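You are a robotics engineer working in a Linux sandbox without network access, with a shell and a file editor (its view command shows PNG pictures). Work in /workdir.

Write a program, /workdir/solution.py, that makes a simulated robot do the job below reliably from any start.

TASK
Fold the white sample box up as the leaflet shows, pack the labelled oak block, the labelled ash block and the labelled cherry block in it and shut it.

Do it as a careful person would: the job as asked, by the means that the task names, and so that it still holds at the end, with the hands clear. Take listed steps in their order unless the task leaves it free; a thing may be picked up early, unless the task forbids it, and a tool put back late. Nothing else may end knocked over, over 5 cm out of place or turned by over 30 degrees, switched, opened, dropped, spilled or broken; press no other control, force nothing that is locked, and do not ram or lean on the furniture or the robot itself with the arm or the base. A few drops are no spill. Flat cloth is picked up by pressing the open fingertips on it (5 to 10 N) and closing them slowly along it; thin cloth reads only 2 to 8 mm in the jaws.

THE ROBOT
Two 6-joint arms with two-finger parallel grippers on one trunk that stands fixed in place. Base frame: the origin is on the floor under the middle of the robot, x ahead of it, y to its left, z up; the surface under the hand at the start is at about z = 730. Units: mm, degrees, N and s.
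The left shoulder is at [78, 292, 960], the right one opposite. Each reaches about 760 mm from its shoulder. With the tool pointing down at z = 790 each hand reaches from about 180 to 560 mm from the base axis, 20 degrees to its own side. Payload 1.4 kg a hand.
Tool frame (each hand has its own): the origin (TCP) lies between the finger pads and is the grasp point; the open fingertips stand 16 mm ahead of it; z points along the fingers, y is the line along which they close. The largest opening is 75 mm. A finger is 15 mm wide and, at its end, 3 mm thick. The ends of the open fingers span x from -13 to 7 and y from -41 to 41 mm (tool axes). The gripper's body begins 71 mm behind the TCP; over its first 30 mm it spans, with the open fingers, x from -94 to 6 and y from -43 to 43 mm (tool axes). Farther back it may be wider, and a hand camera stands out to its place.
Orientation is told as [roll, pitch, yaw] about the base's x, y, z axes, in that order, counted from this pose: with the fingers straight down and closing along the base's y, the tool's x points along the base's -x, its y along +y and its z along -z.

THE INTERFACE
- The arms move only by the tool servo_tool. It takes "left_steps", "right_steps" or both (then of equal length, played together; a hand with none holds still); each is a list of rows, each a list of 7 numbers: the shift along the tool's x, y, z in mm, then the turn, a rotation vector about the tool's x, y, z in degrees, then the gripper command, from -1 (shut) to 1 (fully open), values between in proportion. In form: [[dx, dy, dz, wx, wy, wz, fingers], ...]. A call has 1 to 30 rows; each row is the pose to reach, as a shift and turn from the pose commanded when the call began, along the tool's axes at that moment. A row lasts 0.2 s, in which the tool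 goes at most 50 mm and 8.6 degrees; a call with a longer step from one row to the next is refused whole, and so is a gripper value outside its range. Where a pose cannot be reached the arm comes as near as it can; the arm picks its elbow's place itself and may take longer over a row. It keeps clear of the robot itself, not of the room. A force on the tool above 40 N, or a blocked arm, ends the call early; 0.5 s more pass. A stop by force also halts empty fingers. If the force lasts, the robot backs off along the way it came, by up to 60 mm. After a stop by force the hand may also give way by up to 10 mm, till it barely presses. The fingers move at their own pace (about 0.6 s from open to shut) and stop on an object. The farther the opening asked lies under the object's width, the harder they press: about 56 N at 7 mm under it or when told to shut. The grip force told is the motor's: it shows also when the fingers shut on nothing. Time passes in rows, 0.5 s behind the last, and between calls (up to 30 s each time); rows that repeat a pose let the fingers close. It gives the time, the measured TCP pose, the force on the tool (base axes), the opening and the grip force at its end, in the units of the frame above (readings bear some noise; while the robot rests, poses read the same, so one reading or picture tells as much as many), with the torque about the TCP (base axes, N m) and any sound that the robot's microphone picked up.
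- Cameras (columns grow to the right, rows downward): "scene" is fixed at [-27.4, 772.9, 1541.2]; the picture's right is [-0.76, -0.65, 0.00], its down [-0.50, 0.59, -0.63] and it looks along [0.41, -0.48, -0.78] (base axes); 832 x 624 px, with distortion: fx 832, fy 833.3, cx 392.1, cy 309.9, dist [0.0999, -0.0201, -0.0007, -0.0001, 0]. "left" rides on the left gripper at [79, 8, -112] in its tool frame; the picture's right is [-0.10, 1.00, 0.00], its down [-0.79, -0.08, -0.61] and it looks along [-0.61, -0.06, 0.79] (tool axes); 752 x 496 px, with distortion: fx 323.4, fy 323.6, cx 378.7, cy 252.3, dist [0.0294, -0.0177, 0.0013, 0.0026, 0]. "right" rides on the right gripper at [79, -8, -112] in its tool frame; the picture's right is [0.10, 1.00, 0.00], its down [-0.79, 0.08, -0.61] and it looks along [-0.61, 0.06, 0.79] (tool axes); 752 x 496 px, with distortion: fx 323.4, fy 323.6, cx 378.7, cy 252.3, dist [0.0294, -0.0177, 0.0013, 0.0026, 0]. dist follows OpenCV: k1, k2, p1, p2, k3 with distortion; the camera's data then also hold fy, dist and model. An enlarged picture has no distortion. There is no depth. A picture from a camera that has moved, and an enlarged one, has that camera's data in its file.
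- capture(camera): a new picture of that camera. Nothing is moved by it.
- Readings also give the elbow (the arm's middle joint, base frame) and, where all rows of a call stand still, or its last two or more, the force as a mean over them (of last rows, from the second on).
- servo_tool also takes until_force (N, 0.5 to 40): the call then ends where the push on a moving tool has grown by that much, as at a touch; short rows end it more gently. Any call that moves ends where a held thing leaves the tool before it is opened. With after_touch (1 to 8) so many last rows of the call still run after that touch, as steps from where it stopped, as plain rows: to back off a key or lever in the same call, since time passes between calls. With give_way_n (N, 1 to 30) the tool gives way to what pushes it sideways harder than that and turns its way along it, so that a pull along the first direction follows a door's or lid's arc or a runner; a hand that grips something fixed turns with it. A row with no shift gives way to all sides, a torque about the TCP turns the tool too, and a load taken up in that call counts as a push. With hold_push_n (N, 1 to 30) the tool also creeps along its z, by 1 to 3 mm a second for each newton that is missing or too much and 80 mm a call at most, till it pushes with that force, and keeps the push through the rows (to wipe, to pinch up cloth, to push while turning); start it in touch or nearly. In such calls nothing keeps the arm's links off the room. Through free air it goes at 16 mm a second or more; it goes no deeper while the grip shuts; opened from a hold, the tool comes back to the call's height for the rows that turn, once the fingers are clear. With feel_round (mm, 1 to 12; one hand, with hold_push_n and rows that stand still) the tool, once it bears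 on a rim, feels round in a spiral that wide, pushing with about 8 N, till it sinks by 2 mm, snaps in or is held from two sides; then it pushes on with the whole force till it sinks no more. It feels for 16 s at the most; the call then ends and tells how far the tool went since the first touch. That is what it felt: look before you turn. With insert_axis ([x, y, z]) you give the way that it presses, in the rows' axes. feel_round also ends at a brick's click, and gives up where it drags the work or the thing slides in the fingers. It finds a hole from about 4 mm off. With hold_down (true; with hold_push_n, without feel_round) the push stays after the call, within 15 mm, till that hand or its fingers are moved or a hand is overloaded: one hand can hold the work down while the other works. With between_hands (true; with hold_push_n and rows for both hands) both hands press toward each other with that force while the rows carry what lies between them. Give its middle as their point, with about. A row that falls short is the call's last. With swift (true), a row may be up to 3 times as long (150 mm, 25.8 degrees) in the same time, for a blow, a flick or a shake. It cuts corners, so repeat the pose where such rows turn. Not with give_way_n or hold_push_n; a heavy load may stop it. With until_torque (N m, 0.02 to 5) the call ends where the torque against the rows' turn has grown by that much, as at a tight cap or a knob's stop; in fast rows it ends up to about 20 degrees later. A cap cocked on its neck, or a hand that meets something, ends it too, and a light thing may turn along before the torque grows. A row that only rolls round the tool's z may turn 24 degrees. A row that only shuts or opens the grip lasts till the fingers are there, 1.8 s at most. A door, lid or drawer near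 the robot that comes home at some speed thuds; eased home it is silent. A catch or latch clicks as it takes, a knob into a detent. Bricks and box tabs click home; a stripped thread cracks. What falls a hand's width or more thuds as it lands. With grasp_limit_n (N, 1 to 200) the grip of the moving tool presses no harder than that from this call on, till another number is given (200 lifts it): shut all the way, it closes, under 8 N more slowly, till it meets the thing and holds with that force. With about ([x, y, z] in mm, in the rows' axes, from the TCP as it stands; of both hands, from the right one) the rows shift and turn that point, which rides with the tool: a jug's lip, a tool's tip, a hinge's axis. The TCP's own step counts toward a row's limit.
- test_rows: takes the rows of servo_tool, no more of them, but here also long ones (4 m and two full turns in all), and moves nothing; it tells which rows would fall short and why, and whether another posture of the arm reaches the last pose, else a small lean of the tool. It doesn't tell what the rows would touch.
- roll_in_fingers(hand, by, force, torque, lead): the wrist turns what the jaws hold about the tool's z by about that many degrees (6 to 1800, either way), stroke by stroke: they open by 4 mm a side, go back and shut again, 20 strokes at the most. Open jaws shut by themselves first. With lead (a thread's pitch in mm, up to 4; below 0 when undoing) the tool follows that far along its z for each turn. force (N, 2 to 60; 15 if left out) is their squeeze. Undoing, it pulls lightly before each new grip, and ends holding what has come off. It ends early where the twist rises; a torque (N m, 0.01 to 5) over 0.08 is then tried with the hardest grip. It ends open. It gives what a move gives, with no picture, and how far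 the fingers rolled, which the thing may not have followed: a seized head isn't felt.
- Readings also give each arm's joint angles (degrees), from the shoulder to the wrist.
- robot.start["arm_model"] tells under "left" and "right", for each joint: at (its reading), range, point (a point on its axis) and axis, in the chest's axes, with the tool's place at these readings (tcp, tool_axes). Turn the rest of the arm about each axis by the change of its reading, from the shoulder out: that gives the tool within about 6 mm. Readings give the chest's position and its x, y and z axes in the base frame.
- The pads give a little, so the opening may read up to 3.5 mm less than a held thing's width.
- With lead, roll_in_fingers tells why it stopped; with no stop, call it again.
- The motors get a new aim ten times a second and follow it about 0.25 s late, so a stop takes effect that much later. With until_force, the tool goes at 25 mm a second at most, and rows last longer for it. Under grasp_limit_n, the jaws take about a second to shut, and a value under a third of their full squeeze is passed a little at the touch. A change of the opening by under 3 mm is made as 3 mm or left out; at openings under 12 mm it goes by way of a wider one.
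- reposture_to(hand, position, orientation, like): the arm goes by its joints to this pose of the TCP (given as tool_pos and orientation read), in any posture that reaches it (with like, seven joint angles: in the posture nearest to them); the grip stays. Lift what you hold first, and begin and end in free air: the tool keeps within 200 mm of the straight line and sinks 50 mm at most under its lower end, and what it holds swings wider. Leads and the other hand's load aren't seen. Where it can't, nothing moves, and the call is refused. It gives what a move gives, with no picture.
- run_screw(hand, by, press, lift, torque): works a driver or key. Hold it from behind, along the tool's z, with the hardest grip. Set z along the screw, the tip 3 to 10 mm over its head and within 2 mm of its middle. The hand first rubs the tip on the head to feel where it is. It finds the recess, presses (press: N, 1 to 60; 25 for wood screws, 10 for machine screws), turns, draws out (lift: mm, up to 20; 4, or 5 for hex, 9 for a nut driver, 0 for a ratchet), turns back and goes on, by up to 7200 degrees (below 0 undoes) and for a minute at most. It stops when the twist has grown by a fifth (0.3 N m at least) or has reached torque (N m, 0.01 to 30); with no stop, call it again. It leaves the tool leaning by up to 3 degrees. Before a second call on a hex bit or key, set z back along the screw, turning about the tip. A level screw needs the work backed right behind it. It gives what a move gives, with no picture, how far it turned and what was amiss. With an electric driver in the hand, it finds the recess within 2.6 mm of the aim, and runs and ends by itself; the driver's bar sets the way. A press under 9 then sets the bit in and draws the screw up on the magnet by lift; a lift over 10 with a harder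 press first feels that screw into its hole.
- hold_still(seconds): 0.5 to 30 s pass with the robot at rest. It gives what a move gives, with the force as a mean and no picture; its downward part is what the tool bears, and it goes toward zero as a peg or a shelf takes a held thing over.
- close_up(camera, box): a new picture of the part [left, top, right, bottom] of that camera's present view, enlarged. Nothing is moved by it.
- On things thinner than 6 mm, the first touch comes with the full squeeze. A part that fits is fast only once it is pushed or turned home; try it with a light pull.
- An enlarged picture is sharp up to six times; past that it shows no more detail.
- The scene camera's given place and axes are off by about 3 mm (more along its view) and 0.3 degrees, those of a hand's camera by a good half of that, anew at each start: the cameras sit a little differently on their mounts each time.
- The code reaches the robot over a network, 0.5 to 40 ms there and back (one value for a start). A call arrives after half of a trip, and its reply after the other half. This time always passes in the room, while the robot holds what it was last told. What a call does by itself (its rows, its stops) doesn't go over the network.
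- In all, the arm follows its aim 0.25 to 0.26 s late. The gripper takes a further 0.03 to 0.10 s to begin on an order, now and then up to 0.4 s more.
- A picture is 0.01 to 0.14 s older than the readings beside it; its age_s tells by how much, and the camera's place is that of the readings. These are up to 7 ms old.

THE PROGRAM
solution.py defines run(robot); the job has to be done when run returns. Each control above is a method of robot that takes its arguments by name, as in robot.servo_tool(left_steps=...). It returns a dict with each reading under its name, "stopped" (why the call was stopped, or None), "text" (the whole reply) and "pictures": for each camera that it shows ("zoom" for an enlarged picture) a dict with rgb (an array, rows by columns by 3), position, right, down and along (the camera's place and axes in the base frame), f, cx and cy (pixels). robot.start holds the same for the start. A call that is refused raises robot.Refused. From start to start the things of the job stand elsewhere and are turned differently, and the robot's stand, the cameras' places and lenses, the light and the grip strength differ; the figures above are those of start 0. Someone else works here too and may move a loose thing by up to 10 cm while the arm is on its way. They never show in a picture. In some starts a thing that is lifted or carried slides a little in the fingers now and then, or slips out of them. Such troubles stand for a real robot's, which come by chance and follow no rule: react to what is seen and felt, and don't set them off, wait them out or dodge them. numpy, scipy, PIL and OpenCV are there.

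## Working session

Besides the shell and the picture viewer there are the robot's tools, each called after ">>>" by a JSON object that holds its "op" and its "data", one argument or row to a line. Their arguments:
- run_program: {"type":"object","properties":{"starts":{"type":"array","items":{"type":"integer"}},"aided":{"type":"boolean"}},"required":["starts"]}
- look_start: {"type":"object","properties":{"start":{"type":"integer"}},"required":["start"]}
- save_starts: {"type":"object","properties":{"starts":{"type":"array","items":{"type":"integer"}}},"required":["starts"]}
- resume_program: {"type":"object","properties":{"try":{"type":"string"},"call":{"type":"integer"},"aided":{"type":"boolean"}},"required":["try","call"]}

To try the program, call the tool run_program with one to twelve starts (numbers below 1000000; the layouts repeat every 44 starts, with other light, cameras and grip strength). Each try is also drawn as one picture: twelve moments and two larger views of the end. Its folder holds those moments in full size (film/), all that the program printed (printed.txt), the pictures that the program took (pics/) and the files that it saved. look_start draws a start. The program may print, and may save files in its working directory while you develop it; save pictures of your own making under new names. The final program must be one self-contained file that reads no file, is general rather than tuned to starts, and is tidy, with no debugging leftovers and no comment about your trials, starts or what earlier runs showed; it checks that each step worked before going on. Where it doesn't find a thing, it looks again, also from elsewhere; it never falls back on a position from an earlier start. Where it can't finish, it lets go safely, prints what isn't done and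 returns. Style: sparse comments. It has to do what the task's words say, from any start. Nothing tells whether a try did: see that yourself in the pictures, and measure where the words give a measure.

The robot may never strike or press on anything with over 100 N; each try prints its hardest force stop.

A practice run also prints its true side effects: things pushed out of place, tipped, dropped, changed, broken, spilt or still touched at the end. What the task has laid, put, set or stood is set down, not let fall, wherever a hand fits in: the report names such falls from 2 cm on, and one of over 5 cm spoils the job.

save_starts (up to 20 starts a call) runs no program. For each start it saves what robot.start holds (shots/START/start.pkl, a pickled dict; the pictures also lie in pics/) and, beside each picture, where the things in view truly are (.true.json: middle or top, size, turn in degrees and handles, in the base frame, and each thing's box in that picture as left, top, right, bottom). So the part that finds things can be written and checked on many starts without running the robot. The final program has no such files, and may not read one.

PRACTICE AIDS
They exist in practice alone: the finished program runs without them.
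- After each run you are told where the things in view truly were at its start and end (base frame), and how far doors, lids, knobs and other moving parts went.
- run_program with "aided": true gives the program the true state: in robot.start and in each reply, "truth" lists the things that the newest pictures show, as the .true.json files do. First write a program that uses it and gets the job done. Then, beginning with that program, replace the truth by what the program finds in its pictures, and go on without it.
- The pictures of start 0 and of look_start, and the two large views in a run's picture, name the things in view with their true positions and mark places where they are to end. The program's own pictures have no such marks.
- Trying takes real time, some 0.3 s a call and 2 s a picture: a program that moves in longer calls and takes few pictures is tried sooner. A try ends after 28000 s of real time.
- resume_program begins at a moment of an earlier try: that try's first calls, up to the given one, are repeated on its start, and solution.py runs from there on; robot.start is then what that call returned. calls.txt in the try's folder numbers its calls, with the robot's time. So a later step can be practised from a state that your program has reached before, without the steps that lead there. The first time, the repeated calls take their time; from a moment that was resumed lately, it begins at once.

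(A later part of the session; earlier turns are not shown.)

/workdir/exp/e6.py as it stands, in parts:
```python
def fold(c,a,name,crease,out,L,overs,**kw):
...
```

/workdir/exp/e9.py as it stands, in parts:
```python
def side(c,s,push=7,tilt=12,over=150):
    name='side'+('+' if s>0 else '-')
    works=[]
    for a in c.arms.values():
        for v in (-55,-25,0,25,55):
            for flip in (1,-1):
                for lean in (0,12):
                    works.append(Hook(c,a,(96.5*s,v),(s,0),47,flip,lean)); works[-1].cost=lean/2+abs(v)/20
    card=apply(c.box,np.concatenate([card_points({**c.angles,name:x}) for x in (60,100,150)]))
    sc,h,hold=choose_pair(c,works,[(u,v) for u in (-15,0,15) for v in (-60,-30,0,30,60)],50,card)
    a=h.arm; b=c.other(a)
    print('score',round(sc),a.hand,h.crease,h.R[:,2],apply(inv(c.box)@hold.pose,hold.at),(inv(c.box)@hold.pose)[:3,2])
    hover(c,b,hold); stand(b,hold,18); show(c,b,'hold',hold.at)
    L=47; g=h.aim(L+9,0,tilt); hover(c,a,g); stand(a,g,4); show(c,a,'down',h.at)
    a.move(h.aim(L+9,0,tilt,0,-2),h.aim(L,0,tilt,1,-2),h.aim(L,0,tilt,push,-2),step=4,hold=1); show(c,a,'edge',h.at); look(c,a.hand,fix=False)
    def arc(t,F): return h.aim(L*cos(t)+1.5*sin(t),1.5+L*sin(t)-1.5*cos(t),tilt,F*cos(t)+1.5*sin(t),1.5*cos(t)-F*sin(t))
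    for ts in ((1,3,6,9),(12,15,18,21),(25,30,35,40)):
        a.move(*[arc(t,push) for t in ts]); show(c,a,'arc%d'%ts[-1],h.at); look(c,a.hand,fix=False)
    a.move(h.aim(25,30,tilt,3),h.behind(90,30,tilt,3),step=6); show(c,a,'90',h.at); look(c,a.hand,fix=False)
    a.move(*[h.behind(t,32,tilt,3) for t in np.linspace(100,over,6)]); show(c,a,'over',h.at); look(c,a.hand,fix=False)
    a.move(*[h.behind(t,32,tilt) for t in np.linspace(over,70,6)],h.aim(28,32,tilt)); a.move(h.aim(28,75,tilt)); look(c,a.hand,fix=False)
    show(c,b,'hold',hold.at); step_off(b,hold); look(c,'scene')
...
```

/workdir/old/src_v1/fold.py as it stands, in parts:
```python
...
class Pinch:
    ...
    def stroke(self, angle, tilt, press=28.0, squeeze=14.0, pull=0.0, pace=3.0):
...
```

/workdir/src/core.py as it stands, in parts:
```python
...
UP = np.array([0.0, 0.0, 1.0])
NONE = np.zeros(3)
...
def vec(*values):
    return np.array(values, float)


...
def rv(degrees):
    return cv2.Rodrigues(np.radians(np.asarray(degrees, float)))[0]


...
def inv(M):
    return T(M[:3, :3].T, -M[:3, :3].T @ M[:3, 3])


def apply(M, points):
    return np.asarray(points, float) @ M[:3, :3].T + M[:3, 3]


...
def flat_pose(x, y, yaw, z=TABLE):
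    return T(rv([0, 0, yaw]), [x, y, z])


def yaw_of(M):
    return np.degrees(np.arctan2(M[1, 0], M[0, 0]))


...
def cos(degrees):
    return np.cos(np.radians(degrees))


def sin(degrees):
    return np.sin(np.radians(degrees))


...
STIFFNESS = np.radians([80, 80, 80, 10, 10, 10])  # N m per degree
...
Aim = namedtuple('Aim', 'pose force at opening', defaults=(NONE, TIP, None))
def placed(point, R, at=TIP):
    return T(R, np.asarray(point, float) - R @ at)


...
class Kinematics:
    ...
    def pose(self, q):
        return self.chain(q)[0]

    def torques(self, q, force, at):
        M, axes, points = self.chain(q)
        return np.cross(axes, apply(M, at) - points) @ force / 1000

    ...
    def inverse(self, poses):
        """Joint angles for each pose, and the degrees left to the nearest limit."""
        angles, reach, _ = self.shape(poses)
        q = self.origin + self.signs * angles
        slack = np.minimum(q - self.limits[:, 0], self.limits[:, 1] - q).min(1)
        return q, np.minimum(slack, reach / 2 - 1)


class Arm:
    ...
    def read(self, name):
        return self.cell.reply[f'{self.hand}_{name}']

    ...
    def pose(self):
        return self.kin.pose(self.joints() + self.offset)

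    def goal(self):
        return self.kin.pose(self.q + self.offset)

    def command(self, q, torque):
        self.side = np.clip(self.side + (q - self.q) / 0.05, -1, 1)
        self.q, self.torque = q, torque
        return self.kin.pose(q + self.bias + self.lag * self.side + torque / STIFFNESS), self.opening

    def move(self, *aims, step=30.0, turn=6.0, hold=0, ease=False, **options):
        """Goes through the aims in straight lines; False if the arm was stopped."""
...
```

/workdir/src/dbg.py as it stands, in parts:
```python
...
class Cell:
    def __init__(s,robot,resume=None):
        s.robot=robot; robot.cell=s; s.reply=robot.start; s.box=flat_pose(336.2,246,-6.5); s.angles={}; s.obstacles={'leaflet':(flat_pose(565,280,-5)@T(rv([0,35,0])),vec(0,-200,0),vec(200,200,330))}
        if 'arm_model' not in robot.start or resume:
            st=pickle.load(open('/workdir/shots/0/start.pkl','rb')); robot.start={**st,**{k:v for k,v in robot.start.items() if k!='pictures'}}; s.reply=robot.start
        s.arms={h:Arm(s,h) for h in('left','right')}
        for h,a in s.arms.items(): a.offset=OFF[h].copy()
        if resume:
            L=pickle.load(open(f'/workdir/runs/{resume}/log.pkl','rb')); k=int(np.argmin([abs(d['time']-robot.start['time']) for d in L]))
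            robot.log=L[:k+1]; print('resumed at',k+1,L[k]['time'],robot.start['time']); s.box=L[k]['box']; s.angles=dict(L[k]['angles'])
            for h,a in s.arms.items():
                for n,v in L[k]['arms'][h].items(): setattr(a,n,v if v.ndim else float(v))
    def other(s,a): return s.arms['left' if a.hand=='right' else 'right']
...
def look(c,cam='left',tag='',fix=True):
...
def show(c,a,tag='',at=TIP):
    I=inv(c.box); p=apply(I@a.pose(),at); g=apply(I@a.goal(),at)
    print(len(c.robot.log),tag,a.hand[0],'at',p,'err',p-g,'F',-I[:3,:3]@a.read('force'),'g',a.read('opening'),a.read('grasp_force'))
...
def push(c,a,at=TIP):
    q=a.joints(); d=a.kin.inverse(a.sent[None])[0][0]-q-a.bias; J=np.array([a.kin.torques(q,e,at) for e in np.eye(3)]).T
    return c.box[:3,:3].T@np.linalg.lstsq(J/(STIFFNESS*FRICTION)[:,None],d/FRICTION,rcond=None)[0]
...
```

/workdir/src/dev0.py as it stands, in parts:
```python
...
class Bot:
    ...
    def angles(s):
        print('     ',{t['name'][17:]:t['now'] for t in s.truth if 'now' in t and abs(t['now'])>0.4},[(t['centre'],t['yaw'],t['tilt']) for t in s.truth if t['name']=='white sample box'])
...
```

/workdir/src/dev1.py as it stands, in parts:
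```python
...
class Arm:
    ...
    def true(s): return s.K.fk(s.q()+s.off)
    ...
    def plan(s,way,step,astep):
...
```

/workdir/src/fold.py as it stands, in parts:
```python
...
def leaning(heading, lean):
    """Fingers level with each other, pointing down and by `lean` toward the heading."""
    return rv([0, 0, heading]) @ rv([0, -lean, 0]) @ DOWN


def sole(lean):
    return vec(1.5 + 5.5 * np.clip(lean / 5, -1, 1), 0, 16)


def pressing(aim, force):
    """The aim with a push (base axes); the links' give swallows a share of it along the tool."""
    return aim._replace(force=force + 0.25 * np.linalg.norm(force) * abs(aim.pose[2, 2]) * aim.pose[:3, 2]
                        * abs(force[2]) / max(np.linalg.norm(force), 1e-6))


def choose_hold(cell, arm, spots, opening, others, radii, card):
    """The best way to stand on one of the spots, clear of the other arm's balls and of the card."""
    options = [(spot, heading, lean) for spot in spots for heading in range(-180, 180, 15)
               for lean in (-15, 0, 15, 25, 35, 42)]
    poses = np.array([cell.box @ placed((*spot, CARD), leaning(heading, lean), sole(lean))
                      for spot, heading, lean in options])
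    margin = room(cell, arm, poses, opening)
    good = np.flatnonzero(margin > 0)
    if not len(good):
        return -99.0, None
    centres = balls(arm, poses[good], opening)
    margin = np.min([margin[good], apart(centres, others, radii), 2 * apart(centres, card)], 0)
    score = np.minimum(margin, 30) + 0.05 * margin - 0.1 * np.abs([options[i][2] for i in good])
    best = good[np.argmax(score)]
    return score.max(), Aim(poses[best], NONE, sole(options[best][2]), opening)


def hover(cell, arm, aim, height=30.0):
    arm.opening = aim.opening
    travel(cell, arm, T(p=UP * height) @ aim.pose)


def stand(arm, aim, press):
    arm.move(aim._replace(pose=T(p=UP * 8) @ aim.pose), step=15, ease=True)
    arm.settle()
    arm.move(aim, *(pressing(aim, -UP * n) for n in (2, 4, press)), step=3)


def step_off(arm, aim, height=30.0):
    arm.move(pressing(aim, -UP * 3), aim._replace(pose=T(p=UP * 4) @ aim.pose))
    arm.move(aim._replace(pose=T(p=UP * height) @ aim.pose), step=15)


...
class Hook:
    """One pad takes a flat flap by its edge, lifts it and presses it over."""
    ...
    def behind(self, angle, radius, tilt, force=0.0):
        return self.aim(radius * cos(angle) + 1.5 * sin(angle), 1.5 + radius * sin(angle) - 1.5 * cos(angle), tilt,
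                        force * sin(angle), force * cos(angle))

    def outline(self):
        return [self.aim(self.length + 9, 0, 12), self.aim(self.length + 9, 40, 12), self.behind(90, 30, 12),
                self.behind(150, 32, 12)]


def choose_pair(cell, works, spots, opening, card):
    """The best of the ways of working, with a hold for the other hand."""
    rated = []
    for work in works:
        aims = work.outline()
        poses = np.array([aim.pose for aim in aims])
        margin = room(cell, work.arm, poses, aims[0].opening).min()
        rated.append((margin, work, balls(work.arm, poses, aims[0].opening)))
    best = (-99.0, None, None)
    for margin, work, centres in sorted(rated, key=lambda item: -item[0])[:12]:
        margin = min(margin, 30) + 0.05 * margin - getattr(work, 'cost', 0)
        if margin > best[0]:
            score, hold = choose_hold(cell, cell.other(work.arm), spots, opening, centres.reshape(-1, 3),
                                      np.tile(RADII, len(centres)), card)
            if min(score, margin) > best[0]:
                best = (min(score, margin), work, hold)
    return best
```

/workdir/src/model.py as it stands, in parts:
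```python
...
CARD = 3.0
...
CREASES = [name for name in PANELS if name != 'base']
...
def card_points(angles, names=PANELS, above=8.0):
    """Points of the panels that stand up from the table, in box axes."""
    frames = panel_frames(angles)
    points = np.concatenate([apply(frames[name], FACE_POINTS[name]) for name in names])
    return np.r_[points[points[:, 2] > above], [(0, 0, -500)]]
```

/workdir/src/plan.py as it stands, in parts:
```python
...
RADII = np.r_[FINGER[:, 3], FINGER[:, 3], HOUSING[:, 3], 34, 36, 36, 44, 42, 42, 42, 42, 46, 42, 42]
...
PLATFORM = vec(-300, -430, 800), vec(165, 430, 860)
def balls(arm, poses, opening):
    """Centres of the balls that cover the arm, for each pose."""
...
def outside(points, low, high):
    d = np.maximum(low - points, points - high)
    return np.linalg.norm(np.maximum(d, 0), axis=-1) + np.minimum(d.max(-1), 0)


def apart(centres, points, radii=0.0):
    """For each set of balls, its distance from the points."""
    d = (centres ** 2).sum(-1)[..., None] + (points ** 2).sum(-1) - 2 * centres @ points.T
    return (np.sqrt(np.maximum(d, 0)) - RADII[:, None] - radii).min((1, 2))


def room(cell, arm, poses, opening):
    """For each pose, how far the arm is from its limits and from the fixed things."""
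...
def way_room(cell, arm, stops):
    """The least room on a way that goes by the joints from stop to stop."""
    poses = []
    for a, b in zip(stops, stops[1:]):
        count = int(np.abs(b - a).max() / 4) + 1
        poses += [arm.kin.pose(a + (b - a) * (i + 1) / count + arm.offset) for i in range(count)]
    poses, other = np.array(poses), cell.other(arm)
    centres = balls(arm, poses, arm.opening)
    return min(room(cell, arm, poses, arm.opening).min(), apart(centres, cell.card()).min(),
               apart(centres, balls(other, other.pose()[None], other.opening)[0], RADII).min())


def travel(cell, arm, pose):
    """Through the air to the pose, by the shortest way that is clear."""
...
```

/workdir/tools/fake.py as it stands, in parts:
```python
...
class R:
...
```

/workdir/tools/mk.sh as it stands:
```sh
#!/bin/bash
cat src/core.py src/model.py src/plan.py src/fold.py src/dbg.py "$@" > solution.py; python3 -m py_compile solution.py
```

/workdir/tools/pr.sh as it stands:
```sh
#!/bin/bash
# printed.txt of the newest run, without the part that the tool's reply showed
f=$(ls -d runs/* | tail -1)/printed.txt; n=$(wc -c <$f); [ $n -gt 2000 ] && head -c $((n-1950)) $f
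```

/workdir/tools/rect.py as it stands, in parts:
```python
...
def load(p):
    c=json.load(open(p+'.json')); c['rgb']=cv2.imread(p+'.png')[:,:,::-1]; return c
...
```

```bash
cd /workdir && python3 - <<'EOF'
s=open('src/fold.py').read()
s=s.replace('''    best = good[np.argmax(score)]
    return score.max(), Aim(poses[best], NONE, sole(options[best][2]), opening)
''','''    for i in np.argsort(-score)[:40]:
        aim = Aim(poses[good[i]], NONE, sole(options[good[i]][2]), opening)
        led = arm.led(pressing(aim, -UP * 20))[None]
        centres = balls(arm, led, opening)
        if min(arm.kin.inverse(led)[1][0], (outside(centres, *PLATFORM) - RADII).min() - 8,
               apart(centres, others, radii)[0] - 8) > 0:
            return score[i], aim
    return -99.0, None
''')
s=s.replace("apart(centres, others, radii), 2 *","apart(centres, others, radii) - 8, 2 *")
s=s.replace('''def stand(arm''','''def park(cell, arm):
    if np.abs(arm.q - arm.rest).max() > 3:
        travel(cell, arm, arm.kin.pose(arm.rest + arm.offset))


def stand(arm''')
open('src/fold.py','w').write(s)
s=open('src/core.py').read()
s=s.replace('''    def command(self''','''    def led(self, aim):
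        """The pose that has to be commanded for the aim's force."""
        q = self.kin.inverse(aim.pose[None])[0][0] - self.offset
        return self.kin.pose(q + self.kin.torques(q, aim.force, aim.at) / STIFFNESS)

    def command(self''')
open('src/core.py','w').write(s)
s=open('src/plan.py').read()
s=s.replace("other.opening)[0], RADII).min())","other.opening)[0], RADII).min() - 8)")
open('src/plan.py','w').write(s)
EOF
sed -i 's/    hover(c,b,hold); stand(b,hold,18)/    park(c,a); hover(c,b,hold); stand(b,hold,18)/' exp/e9.py; tools/mk.sh exp/e9.py && python3 tools/fake.py | sed -n '1p;$p'
```

```text
score 20 left [96.5 55.   0. ] [ 0.   0.2 -1. ] [-15. -60.   3.] [-0.2  0.4 -0.9]
calls 21 time 40 cpu 1.4
```

>>> {"op": "run_program", "data": {
  "starts": [0],
  "aided": true
}}

```text
start 0: the program ran to its end; ended at 42 s after 28 calls; force stops 0; side effects: none; picture: runs/021_start0/film.png
truly, at the start (base frame, mm): white sample box middle [336.0, 246.0, 731.0], turned -7.0 degrees; labelled oak block middle [517.0, -143.0, 751.0], turned 71.0 degrees; white sample box inside top [336.0, 248.0, 733.0], turned -7.0 degrees; labelled ash block middle [441.0, -117.0, 751.0], turned 71.0 degrees; labelled cherry block middle [366.0, -90.0, 751.0], turned 71.0 degrees; order board middle [441.0, -117.0, 736.0], turned 71.0 degrees; white sample box inner wall middle [317.0, 82.0, 731.0], turned to 0.0 degrees (shut 90.0, open 0.0); white sample box front wall middle [324.0, 136.0, 731.0], turned to -0.0 degrees (shut 90.0, open 0.0); white sample box wall top middle [320.0, 109.0, 731.0], turned to -0.0 degrees (shut 90.0, open 0.0); white sample box left front ear middle [204.0, 148.0, 731.0], turned to -0.0 degrees (shut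 90.0, open 0.0); white sample box left side middle [216.0, 260.0, 731.0], turned to 0.0 degrees (shut 90.0, open 0.0); white sample box right front ear middle [443.0, 121.0, 731.0], turned to -0.0 degrees (shut 90.0, open 0.0); white sample box right side middle [456.0, 232.0, 731.0], turned to 0.0 degrees (shut 90.0, open 0.0); white sample box back wall middle [349.0, 356.0, 731.0], turned to -0.0 degrees (shut 90.0, open 0.0); white sample box left back ear middle [229.0, 369.0, 731.0], turned to 0.0 degrees (shut 90.0, open 0.0); white sample box right back ear middle [469.0, 342.0, 731.0], turned to 0.0 degrees (shut 90.0, open 0.0)
truly, at the end (base frame, mm): white sample box middle [332.0, 248.0, 732.0], turned -5.0 degrees; white sample box inside top [333.0, 249.0, 733.0], turned -5.0 degrees; labelled cherry block middle [366.0, -90.0, 751.0], turned 71.0 degrees; white sample box front wall middle [323.0, 137.0, 732.0], turned to 0.0 degrees (shut 90.0, open 0.0); white sample box wall top middle [320.0, 110.0, 732.0], turned to -0.0 degrees (shut 90.0, open 0.0); white sample box right back ear middle [462.0, 347.0, 732.0], turned to 0.0 degrees (shut 90.0, open 0.0); white sample box inner wall middle [318.0, 83.0, 732.0], turned to -0.0 degrees (shut 90.0, open 0.0); white sample box right side middle [453.0, 237.0, 732.0], turned to 0.0 degrees (shut 90.0, open 0.0); white sample box left front ear middle [203.0, 146.0, 732.0], turned to 0.0 degrees (shut 90.0, open 0.0); white sample box left side middle [212.0, 258.0, 732.0], turned to 0.0 degrees (shut 90.0, open 0.0); white sample box right front ear middle [443.0, 125.0, 732.0], turned to 0.0 degrees (shut 90.0, open 0.0); white sample box back wall middle [342.0, 358.0, 732.0], turned to -0.0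 degrees (shut 90.0, open 0.0); white sample box right lid wing middle [462.0, 457.0, 732.0], turned to 0.0 degrees (shut 90.0, open 0.0); box leaflet middle [661.0, 278.0, 863.0], turned -94.0 degrees; white sample box left back ear middle [222.0, 368.0, 732.0], turned to 0.0 degrees (shut 90.0, open 0.0); white sample box lid middle [351.0, 463.0, 731.0], turned to 0.0 degrees (shut 90.0, open 0.0)
truly, parts that move: white sample box inner wall turns from 90 (shut) to 0 (open) degrees: 0 at the start, 0 to 0 on the way, -0 at the end; white sample box front wall turns from 90 (shut) to 0 (open) degrees: -0 at the start, -0 to -0 on the way, 0 at the end; white sample box wall top turns from 90 (shut) to 0 (open) degrees: -0 at the start, -0 to -0 on the way, -0 at the end; white sample box left front ear turns from 90 (shut) to 0 (open) degrees: -0 at the start, -0 to -0 on the way, 0 at the end; white sample box left side turns from 90 (shut) to 0 (open) degrees: 0 at the start, 0 to 0 on the way, 0 at the end; white sample box right front ear turns from 90 (shut) to 0 (open) degrees: -0 at the start, -0 to -0 on the way, 0 at the end; white sample box right side turns from 90 (shut) to 0 (open) degrees: 0 at the start, 0 to 6.9 on the way, 0 at the end; white sample box back wall turns from 90 (shut) to 0 (open) degrees: -0 at the start, -0 to -0 on the way, -0 at the end
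score 20 left [96.5 55.   0. ] [ 0.   0.2 -1. ] [-15. -60.   3.] [-0.2  0.4 -0.9]
5 hold r at [-20.7 -64.1  -6. ] err [-5.7 -4.1 -9. ] F [ -1.9  -0.3 -21.7] g 50.0 0.0
10 down l at [150.9  55.7  -2.1] err [-1.6  0.7 -2.1] F [ 0.6  1.  -6.1] g 44.9 0.0
11 edge l at [140.7  57.   -1.2] err [-2.9  2.  -1.2] F [-11.5  -0.6   1.7] g 45.6 3.5
12   ([335.0, 246.0, 731.0], -6.0, 0)
13 arc9 l at [138.5  58.9   5.3] err [-4.7  3.9 -2.1] F [-11.4   0.2   4.8] g 45.5 2.9
14  +side=7 ([334.0, 247.0, 731.0], -6.0, 0)
15 arc21 l at [75.7 53.4 14.1] err [-65.3  -1.6  -2.8] F [-2.9 -0.4  3. ] g 45.0 0.0
16   ([332.0, 248.0, 731.0], -5.0, 0)
17 arc40 l at [67.9 54.1 24.6] err [-65.6  -0.9  -6. ] F [-6.   0.8  2. ] g 45.0 0.0
18   ([332.0, 248.0, 731.0], -5.0, 0)
19 90 l at [67.7 55.6 31.5] err [-30.3   0.6  -0. ] F [-6.7  0.7  3.6] g 45.0 0.1
20   ([332.0, 248.0, 731.0], -5.0, 0)
21 over l at [52.7 57.1 15.2] err [-16.9   2.1  -3.6] F [-5.6  0.1  1.2] g 45.0 0.0
22   ([332.0, 248.0, 731.0], -5.0, 0)
25   ([332.0, 248.0, 731.0], -5.0, 0)
25 hold r at [-22.5 -62.5  -4.9] err [-7.5 -2.5 -7.9] F [  1.    3.8 -22.4] g 49.9 0.1
28   ([332.0, 248.0, 732.0], -5.0, 0)
```

```bash
cd /workdir && python3 - <<'EOF'
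s=open('src/fold.py').read()
s=s.replace('''    def outline(self):
        return [self.aim(self.length + 9, 0, 12), self.aim(self.length + 9, 40, 12), self.behind(90, 30, 12),
                self.behind(150, 32, 12)]
''','''    def straddle(self, inset, tilt, width, lift=0.0, press=0.0, opening=None):
        """The inner fingertip stands `inset` from the crease, and the tool tips inward about it."""
        at = self.at * vec(1, -width / self.OPENING, 1)
        pose = placed(self.crease - self.out * inset + UP * (CARD + lift), rv(np.cross(self.out, UP) * tilt) @ self.R, at)
        return pressing(Aim(self.cell.box @ pose, NONE, at, width if opening is None else opening), -UP * press)

    def outline(self):
        L = self.length
        return [self.straddle(69 - L, 14, 68), self.aim(L + 9, 0, 22), self.aim(L + 9, 40, 22), self.behind(90, 30, 12),
                self.behind(150, 32, 12)]

    def pinch_up(self, press=20.0, squeeze=13.0, tilt=16):
        """Squeezes the flap's edge against the inner finger's foothold and tips it up, so that it stays ajar."""
        arm, L, level = self.arm, self.length, -2.8
        inset = min(32.0, 69 - L)
        stand(arm, self.straddle(inset, level, 75), press)
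        arm.move(self.straddle(inset, level, 70, press=press, opening=0), hold=5, grasp_limit_n=squeeze)
        width = arm.read('opening')
        inset = width - L
        show(self.cell, arm, 'shut', self.straddle(inset, level, width).at)
        aims = []
        for t in range(2, tilt + 1, 2):
            width = inset * cos(t) + np.sqrt(L ** 2 - (inset * sin(t)) ** 2)
            aims.append(self.straddle(inset, t + level, width, press=press, opening=0))
        arm.move(*aims)
        show(self.cell, arm, 'top %.1f' % width, aims[-1].at); look(self.cell, arm.hand, fix=False)
        arm.move(self.straddle(inset, t + level, width, press=12, opening=0),
                 self.straddle(inset, t + level, width, lift=2, opening=0))
        arm.move(self.straddle(inset + 4, t + level, 75, lift=6), self.straddle(inset - 4, 0, 75, lift=15))
''')
open('src/fold.py','w').write(s)
EOF
cat > exp/e9.py <<'EOF'
def side(c,s,push_=4,tilt=22,over=150):
    name='side'+('+' if s>0 else '-')
    works=[]
    for a in c.arms.values():
        for v in (-60,-30,0,30,60):
            for flip in (1,-1):
                for lean in (0,):
                    works.append(Hook(c,a,(96.5*s,v),(s,0),47,flip,lean)); works[-1].cost=lean/2+abs(v)/20
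    card=apply(c.box,np.concatenate([card_points({**c.angles,name:x}) for x in (60,100,150)]))
    sc,h,hold=choose_pair(c,works,[(u,v) for u in (-30,-15,0,15,30) for v in (-65,-30,0,30,65)],50,card)
    a=h.arm; b=c.other(a)
    print('score',round(sc),a.hand,h.crease,h.R[:,2],apply(inv(c.box)@hold.pose,hold.at),(inv(c.box)@hold.pose)[:3,2])
    park(c,a); hover(c,b,hold); stand(b,hold,15); show(c,b,'hold',hold.at)
    L=47; hover(c,a,h.straddle(22,-2.8,75)); h.pinch_up(); look(c,a.hand)
    t0=c.angles[name]
    g=h.aim(L+9,0,tilt); a.move(h.aim(L+12,20,tilt)); stand(a,g,4); show(c,a,'down',h.at)
    a.move(h.aim(L+9,0,tilt,0,-2),h.aim(L-2,0,tilt,1,-2),h.aim(L-2,0,tilt,push_,-2),step=4,hold=1); show(c,a,'edge',h.at); look(c,a.hand,fix=False)
    def arc(t,F):
        d=L*sin(t0)+(t-t0)*0.25
        return h.aim(L*cos(t)+1.5*sin(t)-d*0.4,L*sin(t)-d,tilt,F)
    for ts in ((t0+2,t0+5,t0+8),(20,24,28),(33,39,45)):
        a.move(*[arc(t,push_) for t in ts]); show(c,a,'arc%d'%ts[-1],h.at); print('   push',push(c,a,h.at)); look(c,a.hand,fix=False)
    tilt=12
    a.move(h.aim(20,28,tilt,3),h.behind(90,30,tilt,3),step=6); show(c,a,'90',h.at); print('   push',push(c,a,h.at)); look(c,a.hand,fix=False)
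    a.move(*[h.behind(t,32,tilt,3) for t in np.linspace(100,over,6)]); show(c,a,'over',h.at); print('   push',push(c,a,h.at)); look(c,a.hand,fix=False)
    a.move(*[h.behind(t,32,tilt) for t in np.linspace(over,70,6)],h.aim(28,32,tilt)); a.move(h.aim(28,75,tilt)); look(c,a.hand,fix=False)
    show(c,b,'hold',hold.at); step_off(b,hold); look(c,'scene')
def main(c):
    side(c,1)
EOF
tools/mk.sh exp/e9.py && python3 tools/fake.py 2>&1| sed -n '1p;$p'
```

```text
score 3 left [96.5  0.   0. ] [ 0.  0. -1.] [-30. -65.   3.] [ 0.2  0.6 -0.7]
KeyError: 'side+'
```

>>> {"op": "run_program", "data": {
  "starts": [0],
  "aided": true
}}

```text
start 0: the program ran to its end; ended at 52 s after 39 calls; force stops 0; side effects: none; picture: runs/022_start0/film.png
truly, at the start (base frame, mm): white sample box middle [336.0, 246.0, 731.0], turned -7.0 degrees; labelled oak block middle [517.0, -143.0, 751.0], turned 71.0 degrees; white sample box inside top [336.0, 248.0, 733.0], turned -7.0 degrees; labelled ash block middle [441.0, -117.0, 751.0], turned 71.0 degrees; labelled cherry block middle [366.0, -90.0, 751.0], turned 71.0 degrees; order board middle [441.0, -117.0, 736.0], turned 71.0 degrees; white sample box inner wall middle [317.0, 82.0, 731.0], turned to 0.0 degrees (shut 90.0, open 0.0); white sample box front wall middle [324.0, 136.0, 731.0], turned to -0.0 degrees (shut 90.0, open 0.0); white sample box wall top middle [320.0, 109.0, 731.0], turned to -0.0 degrees (shut 90.0, open 0.0); white sample box left front ear middle [204.0, 148.0, 731.0], turned to -0.0 degrees (shut 90.0, open 0.0); white sample box left side middle [216.0, 260.0, 731.0], turned to 0.0 degrees (shut 90.0, open 0.0); white sample box right front ear middle [443.0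, 121.0, 731.0], turned to -0.0 degrees (shut 90.0, open 0.0); white sample box right side middle [456.0, 232.0, 731.0], turned to 0.0 degrees (shut 90.0, open 0.0); white sample box back wall middle [349.0, 356.0, 731.0], turned to -0.0 degrees (shut 90.0, open 0.0); white sample box left back ear middle [229.0, 369.0, 731.0], turned to 0.0 degrees (shut 90.0, open 0.0); white sample box right back ear middle [469.0, 342.0, 731.0], turned to 0.0 degrees (shut 90.0, open 0.0)
truly, at the end (base frame, mm): white sample box middle [335.0, 248.0, 732.0], turned -6.0 degrees; white sample box inside top [335.0, 250.0, 733.0], turned -6.0 degrees; white sample box front wall middle [324.0, 138.0, 732.0], turned to 0.4 degrees (shut 90.0, open 0.0); white sample box right side middle [451.0, 236.0, 745.0], turned to 32.9 degrees (shut 90.0, open 0.0); white sample box wall top middle [321.0, 111.0, 732.0], turned to -0.0 degrees (shut 90.0, open 0.0); white sample box left front ear middle [204.0, 148.0, 732.0], turned to 0.4 degrees (shut 90.0, open 0.0); white sample box inner wall middle [319.0, 84.0, 732.0], turned to -0.0 degrees (shut 90.0, open 0.0); white sample box left side middle [215.0, 260.0, 732.0], turned to 0.0 degrees (shut 90.0, open 0.0); white sample box right back ear middle [462.0, 346.0, 745.0], turned to 0.0 degrees (shut 90.0, open 0.0); white sample box right front ear middle [440.0, 125.0, 745.0], turned to 0.0 degrees (shut 90.0, open 0.0); white sample box back wall middle [346.0, 358.0, 732.0], turned to -0.0 degrees (shut 90.0, open 0.0); white sample box left back ear middle [226.0, 370.0, 732.0], turned to 0.0 degrees (shut 90.0, open 0.0); box leaflet middle [661.0, 278.0, 863.0], turned -94.0 degrees; white sample box right lid wing middle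 [467.0, 455.0, 731.0], turned to 0.0 degrees (shut 90.0, open 0.0); white sample box lid middle [356.0, 463.0, 731.0], turned to 0.0 degrees (shut 90.0, open 0.0); white sample box left lid wing middle [246.0, 477.0, 732.0], turned to 0.0 degrees (shut 90.0, open 0.0)
truly, parts that move: white sample box inner wall turns from 90 (shut) to 0 (open) degrees: 0 at the start, 0 to 0 on the way, -0 at the end; white sample box front wall turns from 90 (shut) to 0 (open) degrees: -0 at the start, -0 to 0.4 on the way, 0.4 at the end; white sample box wall top turns from 90 (shut) to 0 (open) degrees: -0 at the start, -0 to -0 on the way, -0 at the end; white sample box left front ear turns from 90 (shut) to 0 (open) degrees: -0 at the start, -0 to 0.4 on the way, 0.4 at the end; white sample box left side turns from 90 (shut) to 0 (open) degrees: 0 at the start, 0 to 0 on the way, 0 at the end; white sample box right front ear turns from 90 (shut) to 0 (open) degrees: -0 at the start, -0 to -0 on the way, 0 at the end; white sample box right side turns from 90 (shut) to 0 (open) degrees: 0 at the start, 0 to 63.6 on the way, 32.9 at the end; white sample box back wall turns from 90 (shut) to 0 (open) degrees: -0 at the start, -0.1 to -0 on the way, -0 at the end
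score 3 left [96.5  0.   0. ] [ 0.  0. -1.] [-30. -65.   3.] [ 0.2  0.6 -0.7]
6 hold r at [-35.7 -71.3  -4.8] err [-5.7 -6.3 -7.8] F [  0.5   1.4 -18.9] g 49.9 0.1
11 shut l at [79.1  2.2 -1.6] err [ 2.6  2.2 -4.5] F [ -1.   -0.  -19.9] g 66.1 11.6
12 top 65.1 l at [77.6  3.5 -0.6] err [ 0.2  3.5 -3.6] F [ -3.    1.8 -17.3] g 64.6 13.2
13  +side=22 ([336.0, 246.0, 731.0], -7.0, 0)
16  +side=5 ([336.0, 246.0, 731.0], -6.0, 0)
21 down l at [152.   -0.   -1.8] err [-0.5 -0.  -1.8] F [ 5.9 -1.5 -6.4] g 44.8 0.0
22 edge l at [142.    0.9   0.1] err [0.5 0.9 0.1] F [-0.4  1.1 -0.3] g 45.2 0.9
23  +side=6 ([336.0, 247.0, 731.0], -6.0, 0)
24 arc13 l at [141.5   0.6   3.1] err [ 1.3  0.6 -1.3] F [-11.9   0.1   3.6] g 45.4 2.4
   push [-4.2  0.1  1.5]
25  +side=8 ([336.0, 247.0, 731.0], -6.0, 0)
26 arc28 l at [140.7   0.5   8.1] err [ 5.9  0.5 -4. ] F [-5.4 -0.3  2.2] g 45.4 2.9
   push [-4.2  0.3  2. ]
27  +side=15 ([336.0, 247.0, 732.0], -6.0, 0)
28 arc45 l at [138.9   2.2  12. ] err [13.7  2.2 -7.1] F [-11.4   0.    3.7] g 45.5 2.9
   push [-5.2  0.2  1.6]
29  +side=20 ([336.0, 247.0, 732.0], -6.0, 0)
30 90 l at [120.9   3.5  34.7] err [22.9  3.5  3.2] F [-9.  -0.   0.9] g 45.4 2.6
   push [-5.3 -0.2  1.5]
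31  +side=55 ([335.0, 248.0, 732.0], -6.0, 0)
32 over l at [114.6   4.5  29.8] err [45.   4.5 11. ] F [-7.3  0.2 -3.8] g 45.4 1.8
   push [-5.2 -0.2 -2.8]
33  +side=64 ([335.0, 248.0, 731.0], -6.0, 0)
36  +side=33 ([335.0, 248.0, 732.0], -6.0, 0)
36 hold r at [-36.4 -69.1  -4. ] err [-6.1 -4.4 -7. ] F [  2.7   3.4 -18.3] g 49.9 0.0
39  +side=33 ([335.0, 248.0, 732.0], -6.0, 0)
```

```bash
cd /workdir
cat > /tmp/t.py <<'EOF'
import json,glob,numpy as np
for s in range(44):
    th={}
    for f in glob.glob(f'/workdir/shots/{s}/pics/*.true.json'):
        for t in json.load(open(f))['things']: th[t['name']]=t
    b=th['white sample box']; o=th.get('order board'); l=th.get('box leaflet')
    a=np.radians(o['yaw']); R=np.array([[np.cos(a),-np.sin(a)],[np.sin(a),np.cos(a)]]); C=np.array([(x,y) for x in(-70,70) for y in(-125,125)])@R.T+o['centre'][:2]
    k=C[:,1].argmax()
    print(s,b['centre'][:2],b['yaw'],'|',o['centre'][:2],o['yaw'],C[k].round(),'|',(l['centre'][:2],l['yaw'],l['size']) if l else '')
EOF
python3 /tmp/t.py | sed 's/\.0//g'
```

```text
0 [336, 246] -7 | [441, -117] 71 [346. -10.] | 
1 [307, 78] -8 | [434, -264] 38 [ 412. -122.] | 
2 [312, 55] 20 | [425, -241] -100 [ 314. -150.] | 
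3 [356, 238] 0 | [250, -111] 180 [180.  14.] | Traceback (most recent call last):
  File "/tmp/t.py", line 7, in <module>
    a=np.radians(o['yaw']); R=np.array([[np.cos(a),-np.sin(a)],[np.sin(a),np.cos(a)]]); C=np.array([(x,y) for x in(-70,70) for y in(-125,125)])@R.T+o['centre'][:2]
                 ~^^^^^^^
TypeError: 'NoneType' object is not subscriptable
```

```bash
cd /workdir && sed -i "s/o=th.get('order board')/o=th.get('order board') or th.get('labelled ash block') or dict(centre=[0,-999],yaw=0)/" /tmp/t.py && python3 /tmp/t.py | sed 's/\.0//g; s/ //g' | paste - - 
```

```text
0[336,246]-7|[441,-117]71[346.-10.]|	1[307,78]-8|[434,-264]38[412.-122.]|
2[312,55]20|[425,-241]-100[314.-150.]|	3[356,238]0|[250,-111]180[180.14.]|
4[402,246]16|[449,-115]-114[363.-0.]|	5[422,60]0|[597,-298]-100[486.-207.]|
6[337,215]27|[353,-139]118[431.-19.]|	7[324,151]-16|[322,-242]135[361.-104.]|
8[311,240]4|[309,-119]-160[332.22.]|	9[383,70]-33|[366,-321]14[404.-183.]|
10[338,111]10|[500,-255]-15[465.-116.]|	11[392,182]-3|[323,-207]-157[339.-65.]|
12[424,129]-4|[477,-242]-75[580.-142.]|	13[468,112]-8|[500,-238]157[484.-96.]|
14[465,184]-15|[490,-110]105[593.-10.]|	15[312,142]32|[426,-213]-97[310.-128.]|
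16[502,134]4|[572,-276]-83[688.-191.]|	17[469,211]22|[669,-116]66[583.-1.]|
18[379,123]-6|[486,-252]165[451.-113.]|	19[326,117]36|[409,-261]-17[379.-121.]|
20[384,238]5|[477,-157]-147[468.-14.]|	21[424,157]-21|[556,-205]-44[592.-66.]|
22[422,121]35|[437,-274]-103[331.-178.]|	23[525,127]18|[482,-251]-68[572.-139.]|
24[406,96]9|[601,-213]-34[613.-70.]|	25[432,138]-6|[566,-218]-130[515.-84.]|
26[493,233]-5|[647,-154]159[626.-12.]|	27[486,216]-8|[472,-100]-78[580.-6.]|
28[350,113]29|[305,-164]-121[234.-40.]|	29[377,130]-12|[352,-165]92[474.-91.]|
30[281,143]33|[406,-158]-73[505.-55.]|	31[397,64]-20|[580,-260]-153[586.-117.]|
32[484,106]10|[443,-252]160[420.-111.]|	33[347,243]-17|[388,-156]61[313.-34.]|
34[367,235]-1|[525,-159]-92[403.-85.]|	35[278,134]27|[275,-248]-132[229.-112.]|
36[493,214]5|[550,-154]-150[548.-11.]|	37[410,167]21|[330,-118]-85[448.-37.]|
38[425,49]-2|[504,-294]-98[390.-207.]|	39[476,171]-16|[532,-230]0[462.-105.]|
40[467,226]-11|[634,-140]-24[621.3.]|	41[458,119]7|[590,-148]-61[665.-26.]|
42[391,199]-4|[442,-174]-21[421.-32.]|	43[385,279]19|[363,-111]-129[310.22.]|
```

```bash
cd /workdir && python3 - <<'EOF'
s=open('src/fold.py').read()
a=s.index('    def pinch_up('); b=s.index('def choose_pair')
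s=s[:a]+'''    def stroke(self, angle, tilt, press, squeeze, pace=2.0):
        """Squeezes the flap's edge against the inner finger's foothold and tips it up."""
        arm, L = self.arm, self.length
        level = -2.8 if angle < 2 else -1.5
        inset = min(32.0, 68 - L * cos(angle))
        stand(arm, self.straddle(inset, level, 75), press)
        arm.move(self.straddle(inset, level, 70, press=press, opening=0), hold=4, grasp_limit_n=squeeze)
        width = arm.read('opening')
        inset, height = width - L * cos(angle), L * sin(angle)
        show(self.cell, arm, 'shut', self.straddle(inset, level, width).at)
        aims = []
        for t in np.arange(pace, tilt + 0.1, pace):
            width = inset * cos(t) + np.sqrt(max(L ** 2 - (height + inset * sin(t)) ** 2, 0))
            aims.append(self.straddle(inset, t + level, width, press=press, opening=0))
        arm.move(*aims, hold=2)
        show(self.cell, arm, 'top %.1f' % width, aims[-1].at); look(self.cell, arm.hand, fix=False)
        width = arm.read('opening')
        arm.move(self.straddle(inset, t + level, width, press=press, opening=width + 8),
                 self.straddle(inset, t + level * 0.7, 75, press=press))
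        arm.move(self.straddle(inset, t + level, 75, press=6), self.straddle(inset, t + level, 75, lift=4))
        arm.move(self.straddle(inset, t + level, 75, lift=20), self.straddle(inset - 10, 0, 75, lift=50))

    def press_over(self, angle, press=14.0):
        """With the inner finger standing, the outer fingertip lays the upright flap over."""
        arm, inset = self.arm, self.length + 7
        stand(arm, self.straddle(inset, 0, 75), press)
        aims = []
        for a in np.linspace(70, angle, 10):
            reach = min(26.0, 10 + (a - 70) * 0.4)
            x, z = inset + reach * cos(a) + 3 * sin(a), reach * sin(a) - 3 * cos(a)
            aims.append(self.straddle(inset, np.degrees(np.arctan2(z, x)), np.hypot(x, z), press=press))
        arm.move(*aims, turn=3, grasp_limit_n=25)
        show(self.cell, arm, 'over', aims[-1].at); look(self.cell, arm.hand, fix=False)
        arm.move(*aims[::-2], self.straddle(inset, 8, 75, press=press), turn=5)
        arm.move(self.straddle(inset, 8, 75, press=4), self.straddle(inset, 8, 75, lift=4))
        arm.move(self.straddle(inset - 12, 0, 75, lift=58), step=15)


def drag(cell, arm, goal, press=8.0):
    """Slides the box to the goal under two fingertips."""
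    options = [(heading, lean) for heading in range(-180, 180, 15) for lean in (0, 15, 25, 35)]
    holds = np.array([placed((0, 0, CARD), leaning(heading, lean), sole(lean)) for heading, lean in options])
    margin = np.min([room(cell, arm, box @ holds, 70) for box in (cell.box, goal)], 0)
    best = np.argmax(np.minimum(margin, 30) - [0.2 * lean for _, lean in options])
    at, hold = sole(options[best][1]), holds[best]
    hover(cell, arm, Aim(cell.box @ hold, NONE, at, 70))
    stand(arm, Aim(cell.box @ hold, NONE, at, 70), press)
    grip = inv(arm.pose()) @ cell.box
    for _ in range(2):
        way = goal[:3, 3] - cell.box[:3, 3]
        way *= vec(1, 1, 0) / max(np.linalg.norm(way), 6)
        arm.move(pressing(Aim(goal @ hold, NONE, at), press * (0.35 * way - UP)), step=12, turn=3, hold=1)
        now = arm.pose() @ grip
        cell.box = flat_pose(*now[:2, 3], yaw_of(now))
        print('dragged', cell.box[:2, 3], yaw_of(cell.box))
    step_off(arm, Aim(cell.box @ hold, NONE, at))


'''+s[b:]
open('src/fold.py','w').write(s)
s=open('src/dbg.py').read()
s=s.replace("s.angles={};","s.angles={n:0. for n in CREASES};")
open('src/dbg.py','w').write(s)
EOF
cat > exp/e11.py <<'EOF'
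def one(c,a,name,crease,out,L,G,N,tilt,over):
    hs=[Hook(c,a,crease,out,L,f,0) for f in (1,-1)]
    m=[room(c,a,np.array([h.straddle(22,t,70).pose for t in (0,tilt)]),75).min() for h in hs]; h=hs[int(np.argmax(m))]; print(name,np.round(m))
    hover(c,a,h.straddle(22,0,75)); look(c,a.hand)
    h.stroke(0,16,20,13); look(c,a.hand)
    for _ in range(3):
        th=c.angles[name]
        if th>50: break
        h.stroke(th,tilt,N,G); look(c,a.hand)
    if c.angles[name]>50: h.press_over(over); look(c,a.hand)
def main(c):
    L=c.arms['left']; park(c,c.arms['right'])
    drag(c,L,flat_pose(385,240,0)); look(c,'left')
    one(c,L,'side+',(96.5,0),(1,0),47,5,18,34,155)
    one(c,L,'side-',(-96.5,0),(-1,0),47,3,18,34,155)
    look(c,'scene')
EOF
tools/mk.sh exp/e11.py && python3 tools/fake.py 2>&1| grep -v "err\|^[0-9]* *$"
```

```text
dragged [413.3 234.5] 0.17405000921884153
dragged [362.2 248.8] 1.6693268006979882
side+ [46. 45.]
side- [24. 19.]
calls 86 time 177 cpu 0.4
```

>>> {"op": "run_program", "data": {
  "starts": [0],
  "aided": true
}}

```text
start 0: the program crashed; ended at 104 s after 59 calls; force stops 0; side effects: none; picture: runs/023_start0/film.png
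truly, at the start (base frame, mm): white sample box middle [336.0, 246.0, 731.0], turned -7.0 degrees; labelled oak block middle [517.0, -143.0, 751.0], turned 71.0 degrees; white sample box inside top [336.0, 248.0, 733.0], turned -7.0 degrees; labelled ash block middle [441.0, -117.0, 751.0], turned 71.0 degrees; labelled cherry block middle [366.0, -90.0, 751.0], turned 71.0 degrees; order board middle [441.0, -117.0, 736.0], turned 71.0 degrees; white sample box inner wall middle [317.0, 82.0, 731.0], turned to 0.0 degrees (shut 90.0, open 0.0); white sample box front wall middle [324.0, 136.0, 731.0], turned to -0.0 degrees (shut 90.0, open 0.0); white sample box wall top middle [320.0, 109.0, 731.0], turned to -0.0 degrees (shut 90.0, open 0.0); white sample box left front ear middle [204.0, 148.0, 731.0], turned to -0.0 degrees (shut 90.0, open 0.0); white sample box left side middle [216.0, 260.0, 731.0], turned to 0.0 degrees (shut 90.0, open 0.0); white sample box right front ear middle [443.0, 121.0, 731.0], turned to -0.0 degrees (shut 90.0, open 0.0); white sample box right side middle [456.0, 232.0, 731.0], turned to 0.0 degrees (shut 90.0, open 0.0); white sample box back wall middle [349.0, 356.0, 731.0], turned to -0.0 degrees (shut 90.0, open 0.0); white sample box left back ear middle [229.0, 369.0, 731.0], turned to 0.0 degrees (shut 90.0, open 0.0); white sample box right back ear middle [469.0, 342.0, 731.0], turned to 0.0 degrees (shut 90.0, open 0.0)
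truly, at the end (base frame, mm): white sample box middle [322.0, 255.0, 732.0], turned -4.0 degrees; labelled oak block middle [517.0, -143.0, 751.0], turned 71.0 degrees; white sample box inside top [322.0, 256.0, 733.0], turned -4.0 degrees; labelled ash block middle [441.0, -117.0, 751.0], turned 71.0 degrees; white sample box left side middle [201.0, 263.0, 732.0], turned to 0.1 degrees (shut 90.0, open 0.0); white sample box left back ear middle [210.0, 373.0, 732.0], turned to 0.1 degrees (shut 90.0, open 0.0); white sample box left front ear middle [193.0, 151.0, 732.0], turned to 0.1 degrees (shut 90.0, open 0.0); white sample box back wall middle [330.0, 365.0, 732.0], turned to 0.0 degrees (shut 90.0, open 0.0); white sample box front wall middle [314.0, 144.0, 732.0], turned to 0.1 degrees (shut 90.0, open 0.0); white sample box wall top middle [312.0, 117.0, 732.0], turned to -0.1 degrees (shut 90.0, open 0.0); white sample box inner wall middle [310.0, 90.0, 732.0], turned to -0.0 degrees (shut 90.0, open 0.0); white sample box right side middle [440.0, 246.0, 742.0], turned to 25.9 degrees (shut 90.0, open 0.0); white sample box left lid wing middle [228.0, 482.0, 732.0], turned to 0.0 degrees (shut 90.0, open 0.0); white sample box lid middle [338.0, 470.0, 732.0], turned to -0.0 degrees (shut 90.0, open 0.0); white sample box right back ear middle [448.0, 356.0, 742.0], turned to 0.2 degrees (shut 90.0, open 0.0); white sample box right front ear middle [431.0, 134.0, 742.0], turned to 0.1 degrees (shut 90.0, open 0.0)
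truly, parts that move: white sample box inner wall turns from 90 (shut) to 0 (open) degrees: 0 at the start, -0.1 to 0 on the way, -0 at the end; white sample box front wall turns from 90 (shut) to 0 (open) degrees: -0 at the start, -0 to 0.4 on the way, 0.1 at the end; white sample box wall top turns from 90 (shut) to 0 (open) degrees: -0 at the start, -0.1 to -0 on the way, -0.1 at the end; white sample box left front ear turns from 90 (shut) to 0 (open) degrees: -0 at the start, -0 to 0.1 on the way, 0.1 at the end; white sample box left side turns from 90 (shut) to 0 (open) degrees: 0 at the start, 0 to 0.1 on the way, 0.1 at the end; white sample box right front ear turns from 90 (shut) to 0 (open) degrees: -0 at the start, -0 to 0.1 on the way, 0.1 at the end; white sample box right side turns from 90 (shut) to 0 (open) degrees: 0 at the start, 0 to 54.7 on the way, 25.9 at the end; white sample box back wall turns from 90 (shut) to 0 (open) degrees: -0 at the start, -0 to -0 on the way, 0 at the end
, -3.0, 0)
side+ [27. 27.]
14   ([381.0, 239.0, 732.0], -3.0, 0)
19 shut l at [78.6  3.2 -1.8] err [ 1.5  3.2 -4.7] F [ -0.    0.2 -20.9] g 66.8 11.7
20 top 65.7 l at [76.3  4.  -0.9] err [-0.4  4.  -3.9] F [ -3.3  -0.3 -19.6] g 65.2 12.0
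21  +side=22 ([381.0, 239.0, 731.0], -3.0, 0)
25  +side=5 ([381.0, 239.0, 732.0], -3.0, 0)
30 shut l at [75.2  2.2 -1.4] err [ 0.3  2.2 -4.4] F [ -3.8  -0.3 -18.3] g 70.9 2.9
31 top 63.6 l at [62.   4.6 -8.4] err [-10.4   4.6 -11.5] F [-5.3 -0.1 -7.9] g 27.2 0.0
32  +side=12 ([375.0, 242.0, 731.0], -3.0, 0)
  !! 33 stopped in row 3 (left hand): the arm was blocked (hand on something outside); the commanded pose is now the measured one {}
36  +side=12 ([369.0, 244.0, 732.0], -4.0, 0)
41 shut l at [72.4  5.2 -1.5] err [-0.5  5.2 -4.6] F [ -2.9  -0.8 -20.4] g 73.1 8.6
  !! 42 stopped in row 19 (left hand): the arm was blocked (hand on something outside); the commanded pose is now the measured one {}
42 top 62.2 l at [61.9  8.7 -3.8] err [0. 0. 0.] F [ 1.9 -0.4  0.2] g 13.0 0.0
43  +side=18 ([349.0, 249.0, 732.0], -4.0, 0)
47  +side=18 ([347.0, 249.0, 732.0], -4.0, 0)
52 shut l at [72.5  2.9 -1. ] err [-1.   2.9 -4. ] F [ -3.6   0.4 -18.1] g 69.4 9.1
53 top 57.9 l at [62.6  7.8 -2.8] err [-9.2  7.8 -5.9] F [ -1.7   0.9 -11.6] g 40.9 18.3
54  +side=55 ([322.0, 255.0, 731.0], -4.0, 0)
58  +side=26 ([322.0, 255.0, 732.0], -4.0, 0)
side- [-25. -14.]
  !! 59 None {'left hand out of reach, approached as far as the arm can': "row 10 (row 10: the arm would meet the robot's body; short by 17.0 mm and 0.0 degrees)"}
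Traceback (most recent call last):
  File "solution.py", line 703, in run
    try: main(Cell(spy,RESUME))
         ~~~~^^^^^^^^^^^^^^^^^^
  File "solution.py", line 719, in main
    one(c,L,'side-',(-96.5,0),(-1,0),47,3,18,34,155)
    ~~~^^^^^^^^^^^^^^^^^^^^^^^^^^^^^^^^^^^^^^^^^^^^^
  File "solution.py", line 708, in one
    hover(c,a,h.straddle(22,0,75)); look(c,a.hand)
    ~~~~~^^^^^^^^^^^^^^^^^^^^^^^^^
  File "solution.py", line 515, in hover
    travel(cell, arm, T(p=UP * height) @ aim.pose)
    ~~~~~~^^^^^^^^^^^^^^^^^^^^^^^^^^^^^^^^^^^^^^^^
  File "solution.py", line 471, in travel
    raise Trouble('the %s arm met something on its way' % arm.hand)
<run_path>.Trouble: the left arm met something on its way
```

```bash
cd /workdir && tools/pr.sh
```

```text
dragged [384.9 237.2] 0.20282973983012903
dragged [387.2 237.3] 0.30110936876181094
11   ([381.0, 239.0, 732.0], -3.0, 0)
side+ [27. 27.]
14   ([381.0, 239.0, 732.0], -3.0, 0)
19 shut l at [78.6  3.2 -1.8] err [ 1.5  3.2 -4.7] F [ -0.    0.2 -20.9] g 66.8 11.7
20 top 65.7 l at [76.3  4.  -0.9] err [-0.4  4.  -3.9] F [ -3.3  -0.3 -19.6] g 65.2 12.0
21  +side=22 ([381.0, 239.0, 731.0], -3.0, 0)
25  +side=5 ([381.0, 239.0, 732.0], -3.0, 0)
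30 shut l at [75.2  2.2 -1.4] err [ 0.3  2.2 -4.4] F [ -3.8  -0.3 -18.3] g 70.9 2.9
31 top 63.6 l at [62.   4.6 -8.4] err [-10.4   4.6 -11.5] F [-5.3 -0.1 -7.9] g 27.2 0.0
32  +side=12 ([375.0, 242.0, 731.0], -3.0, 0)
  
```

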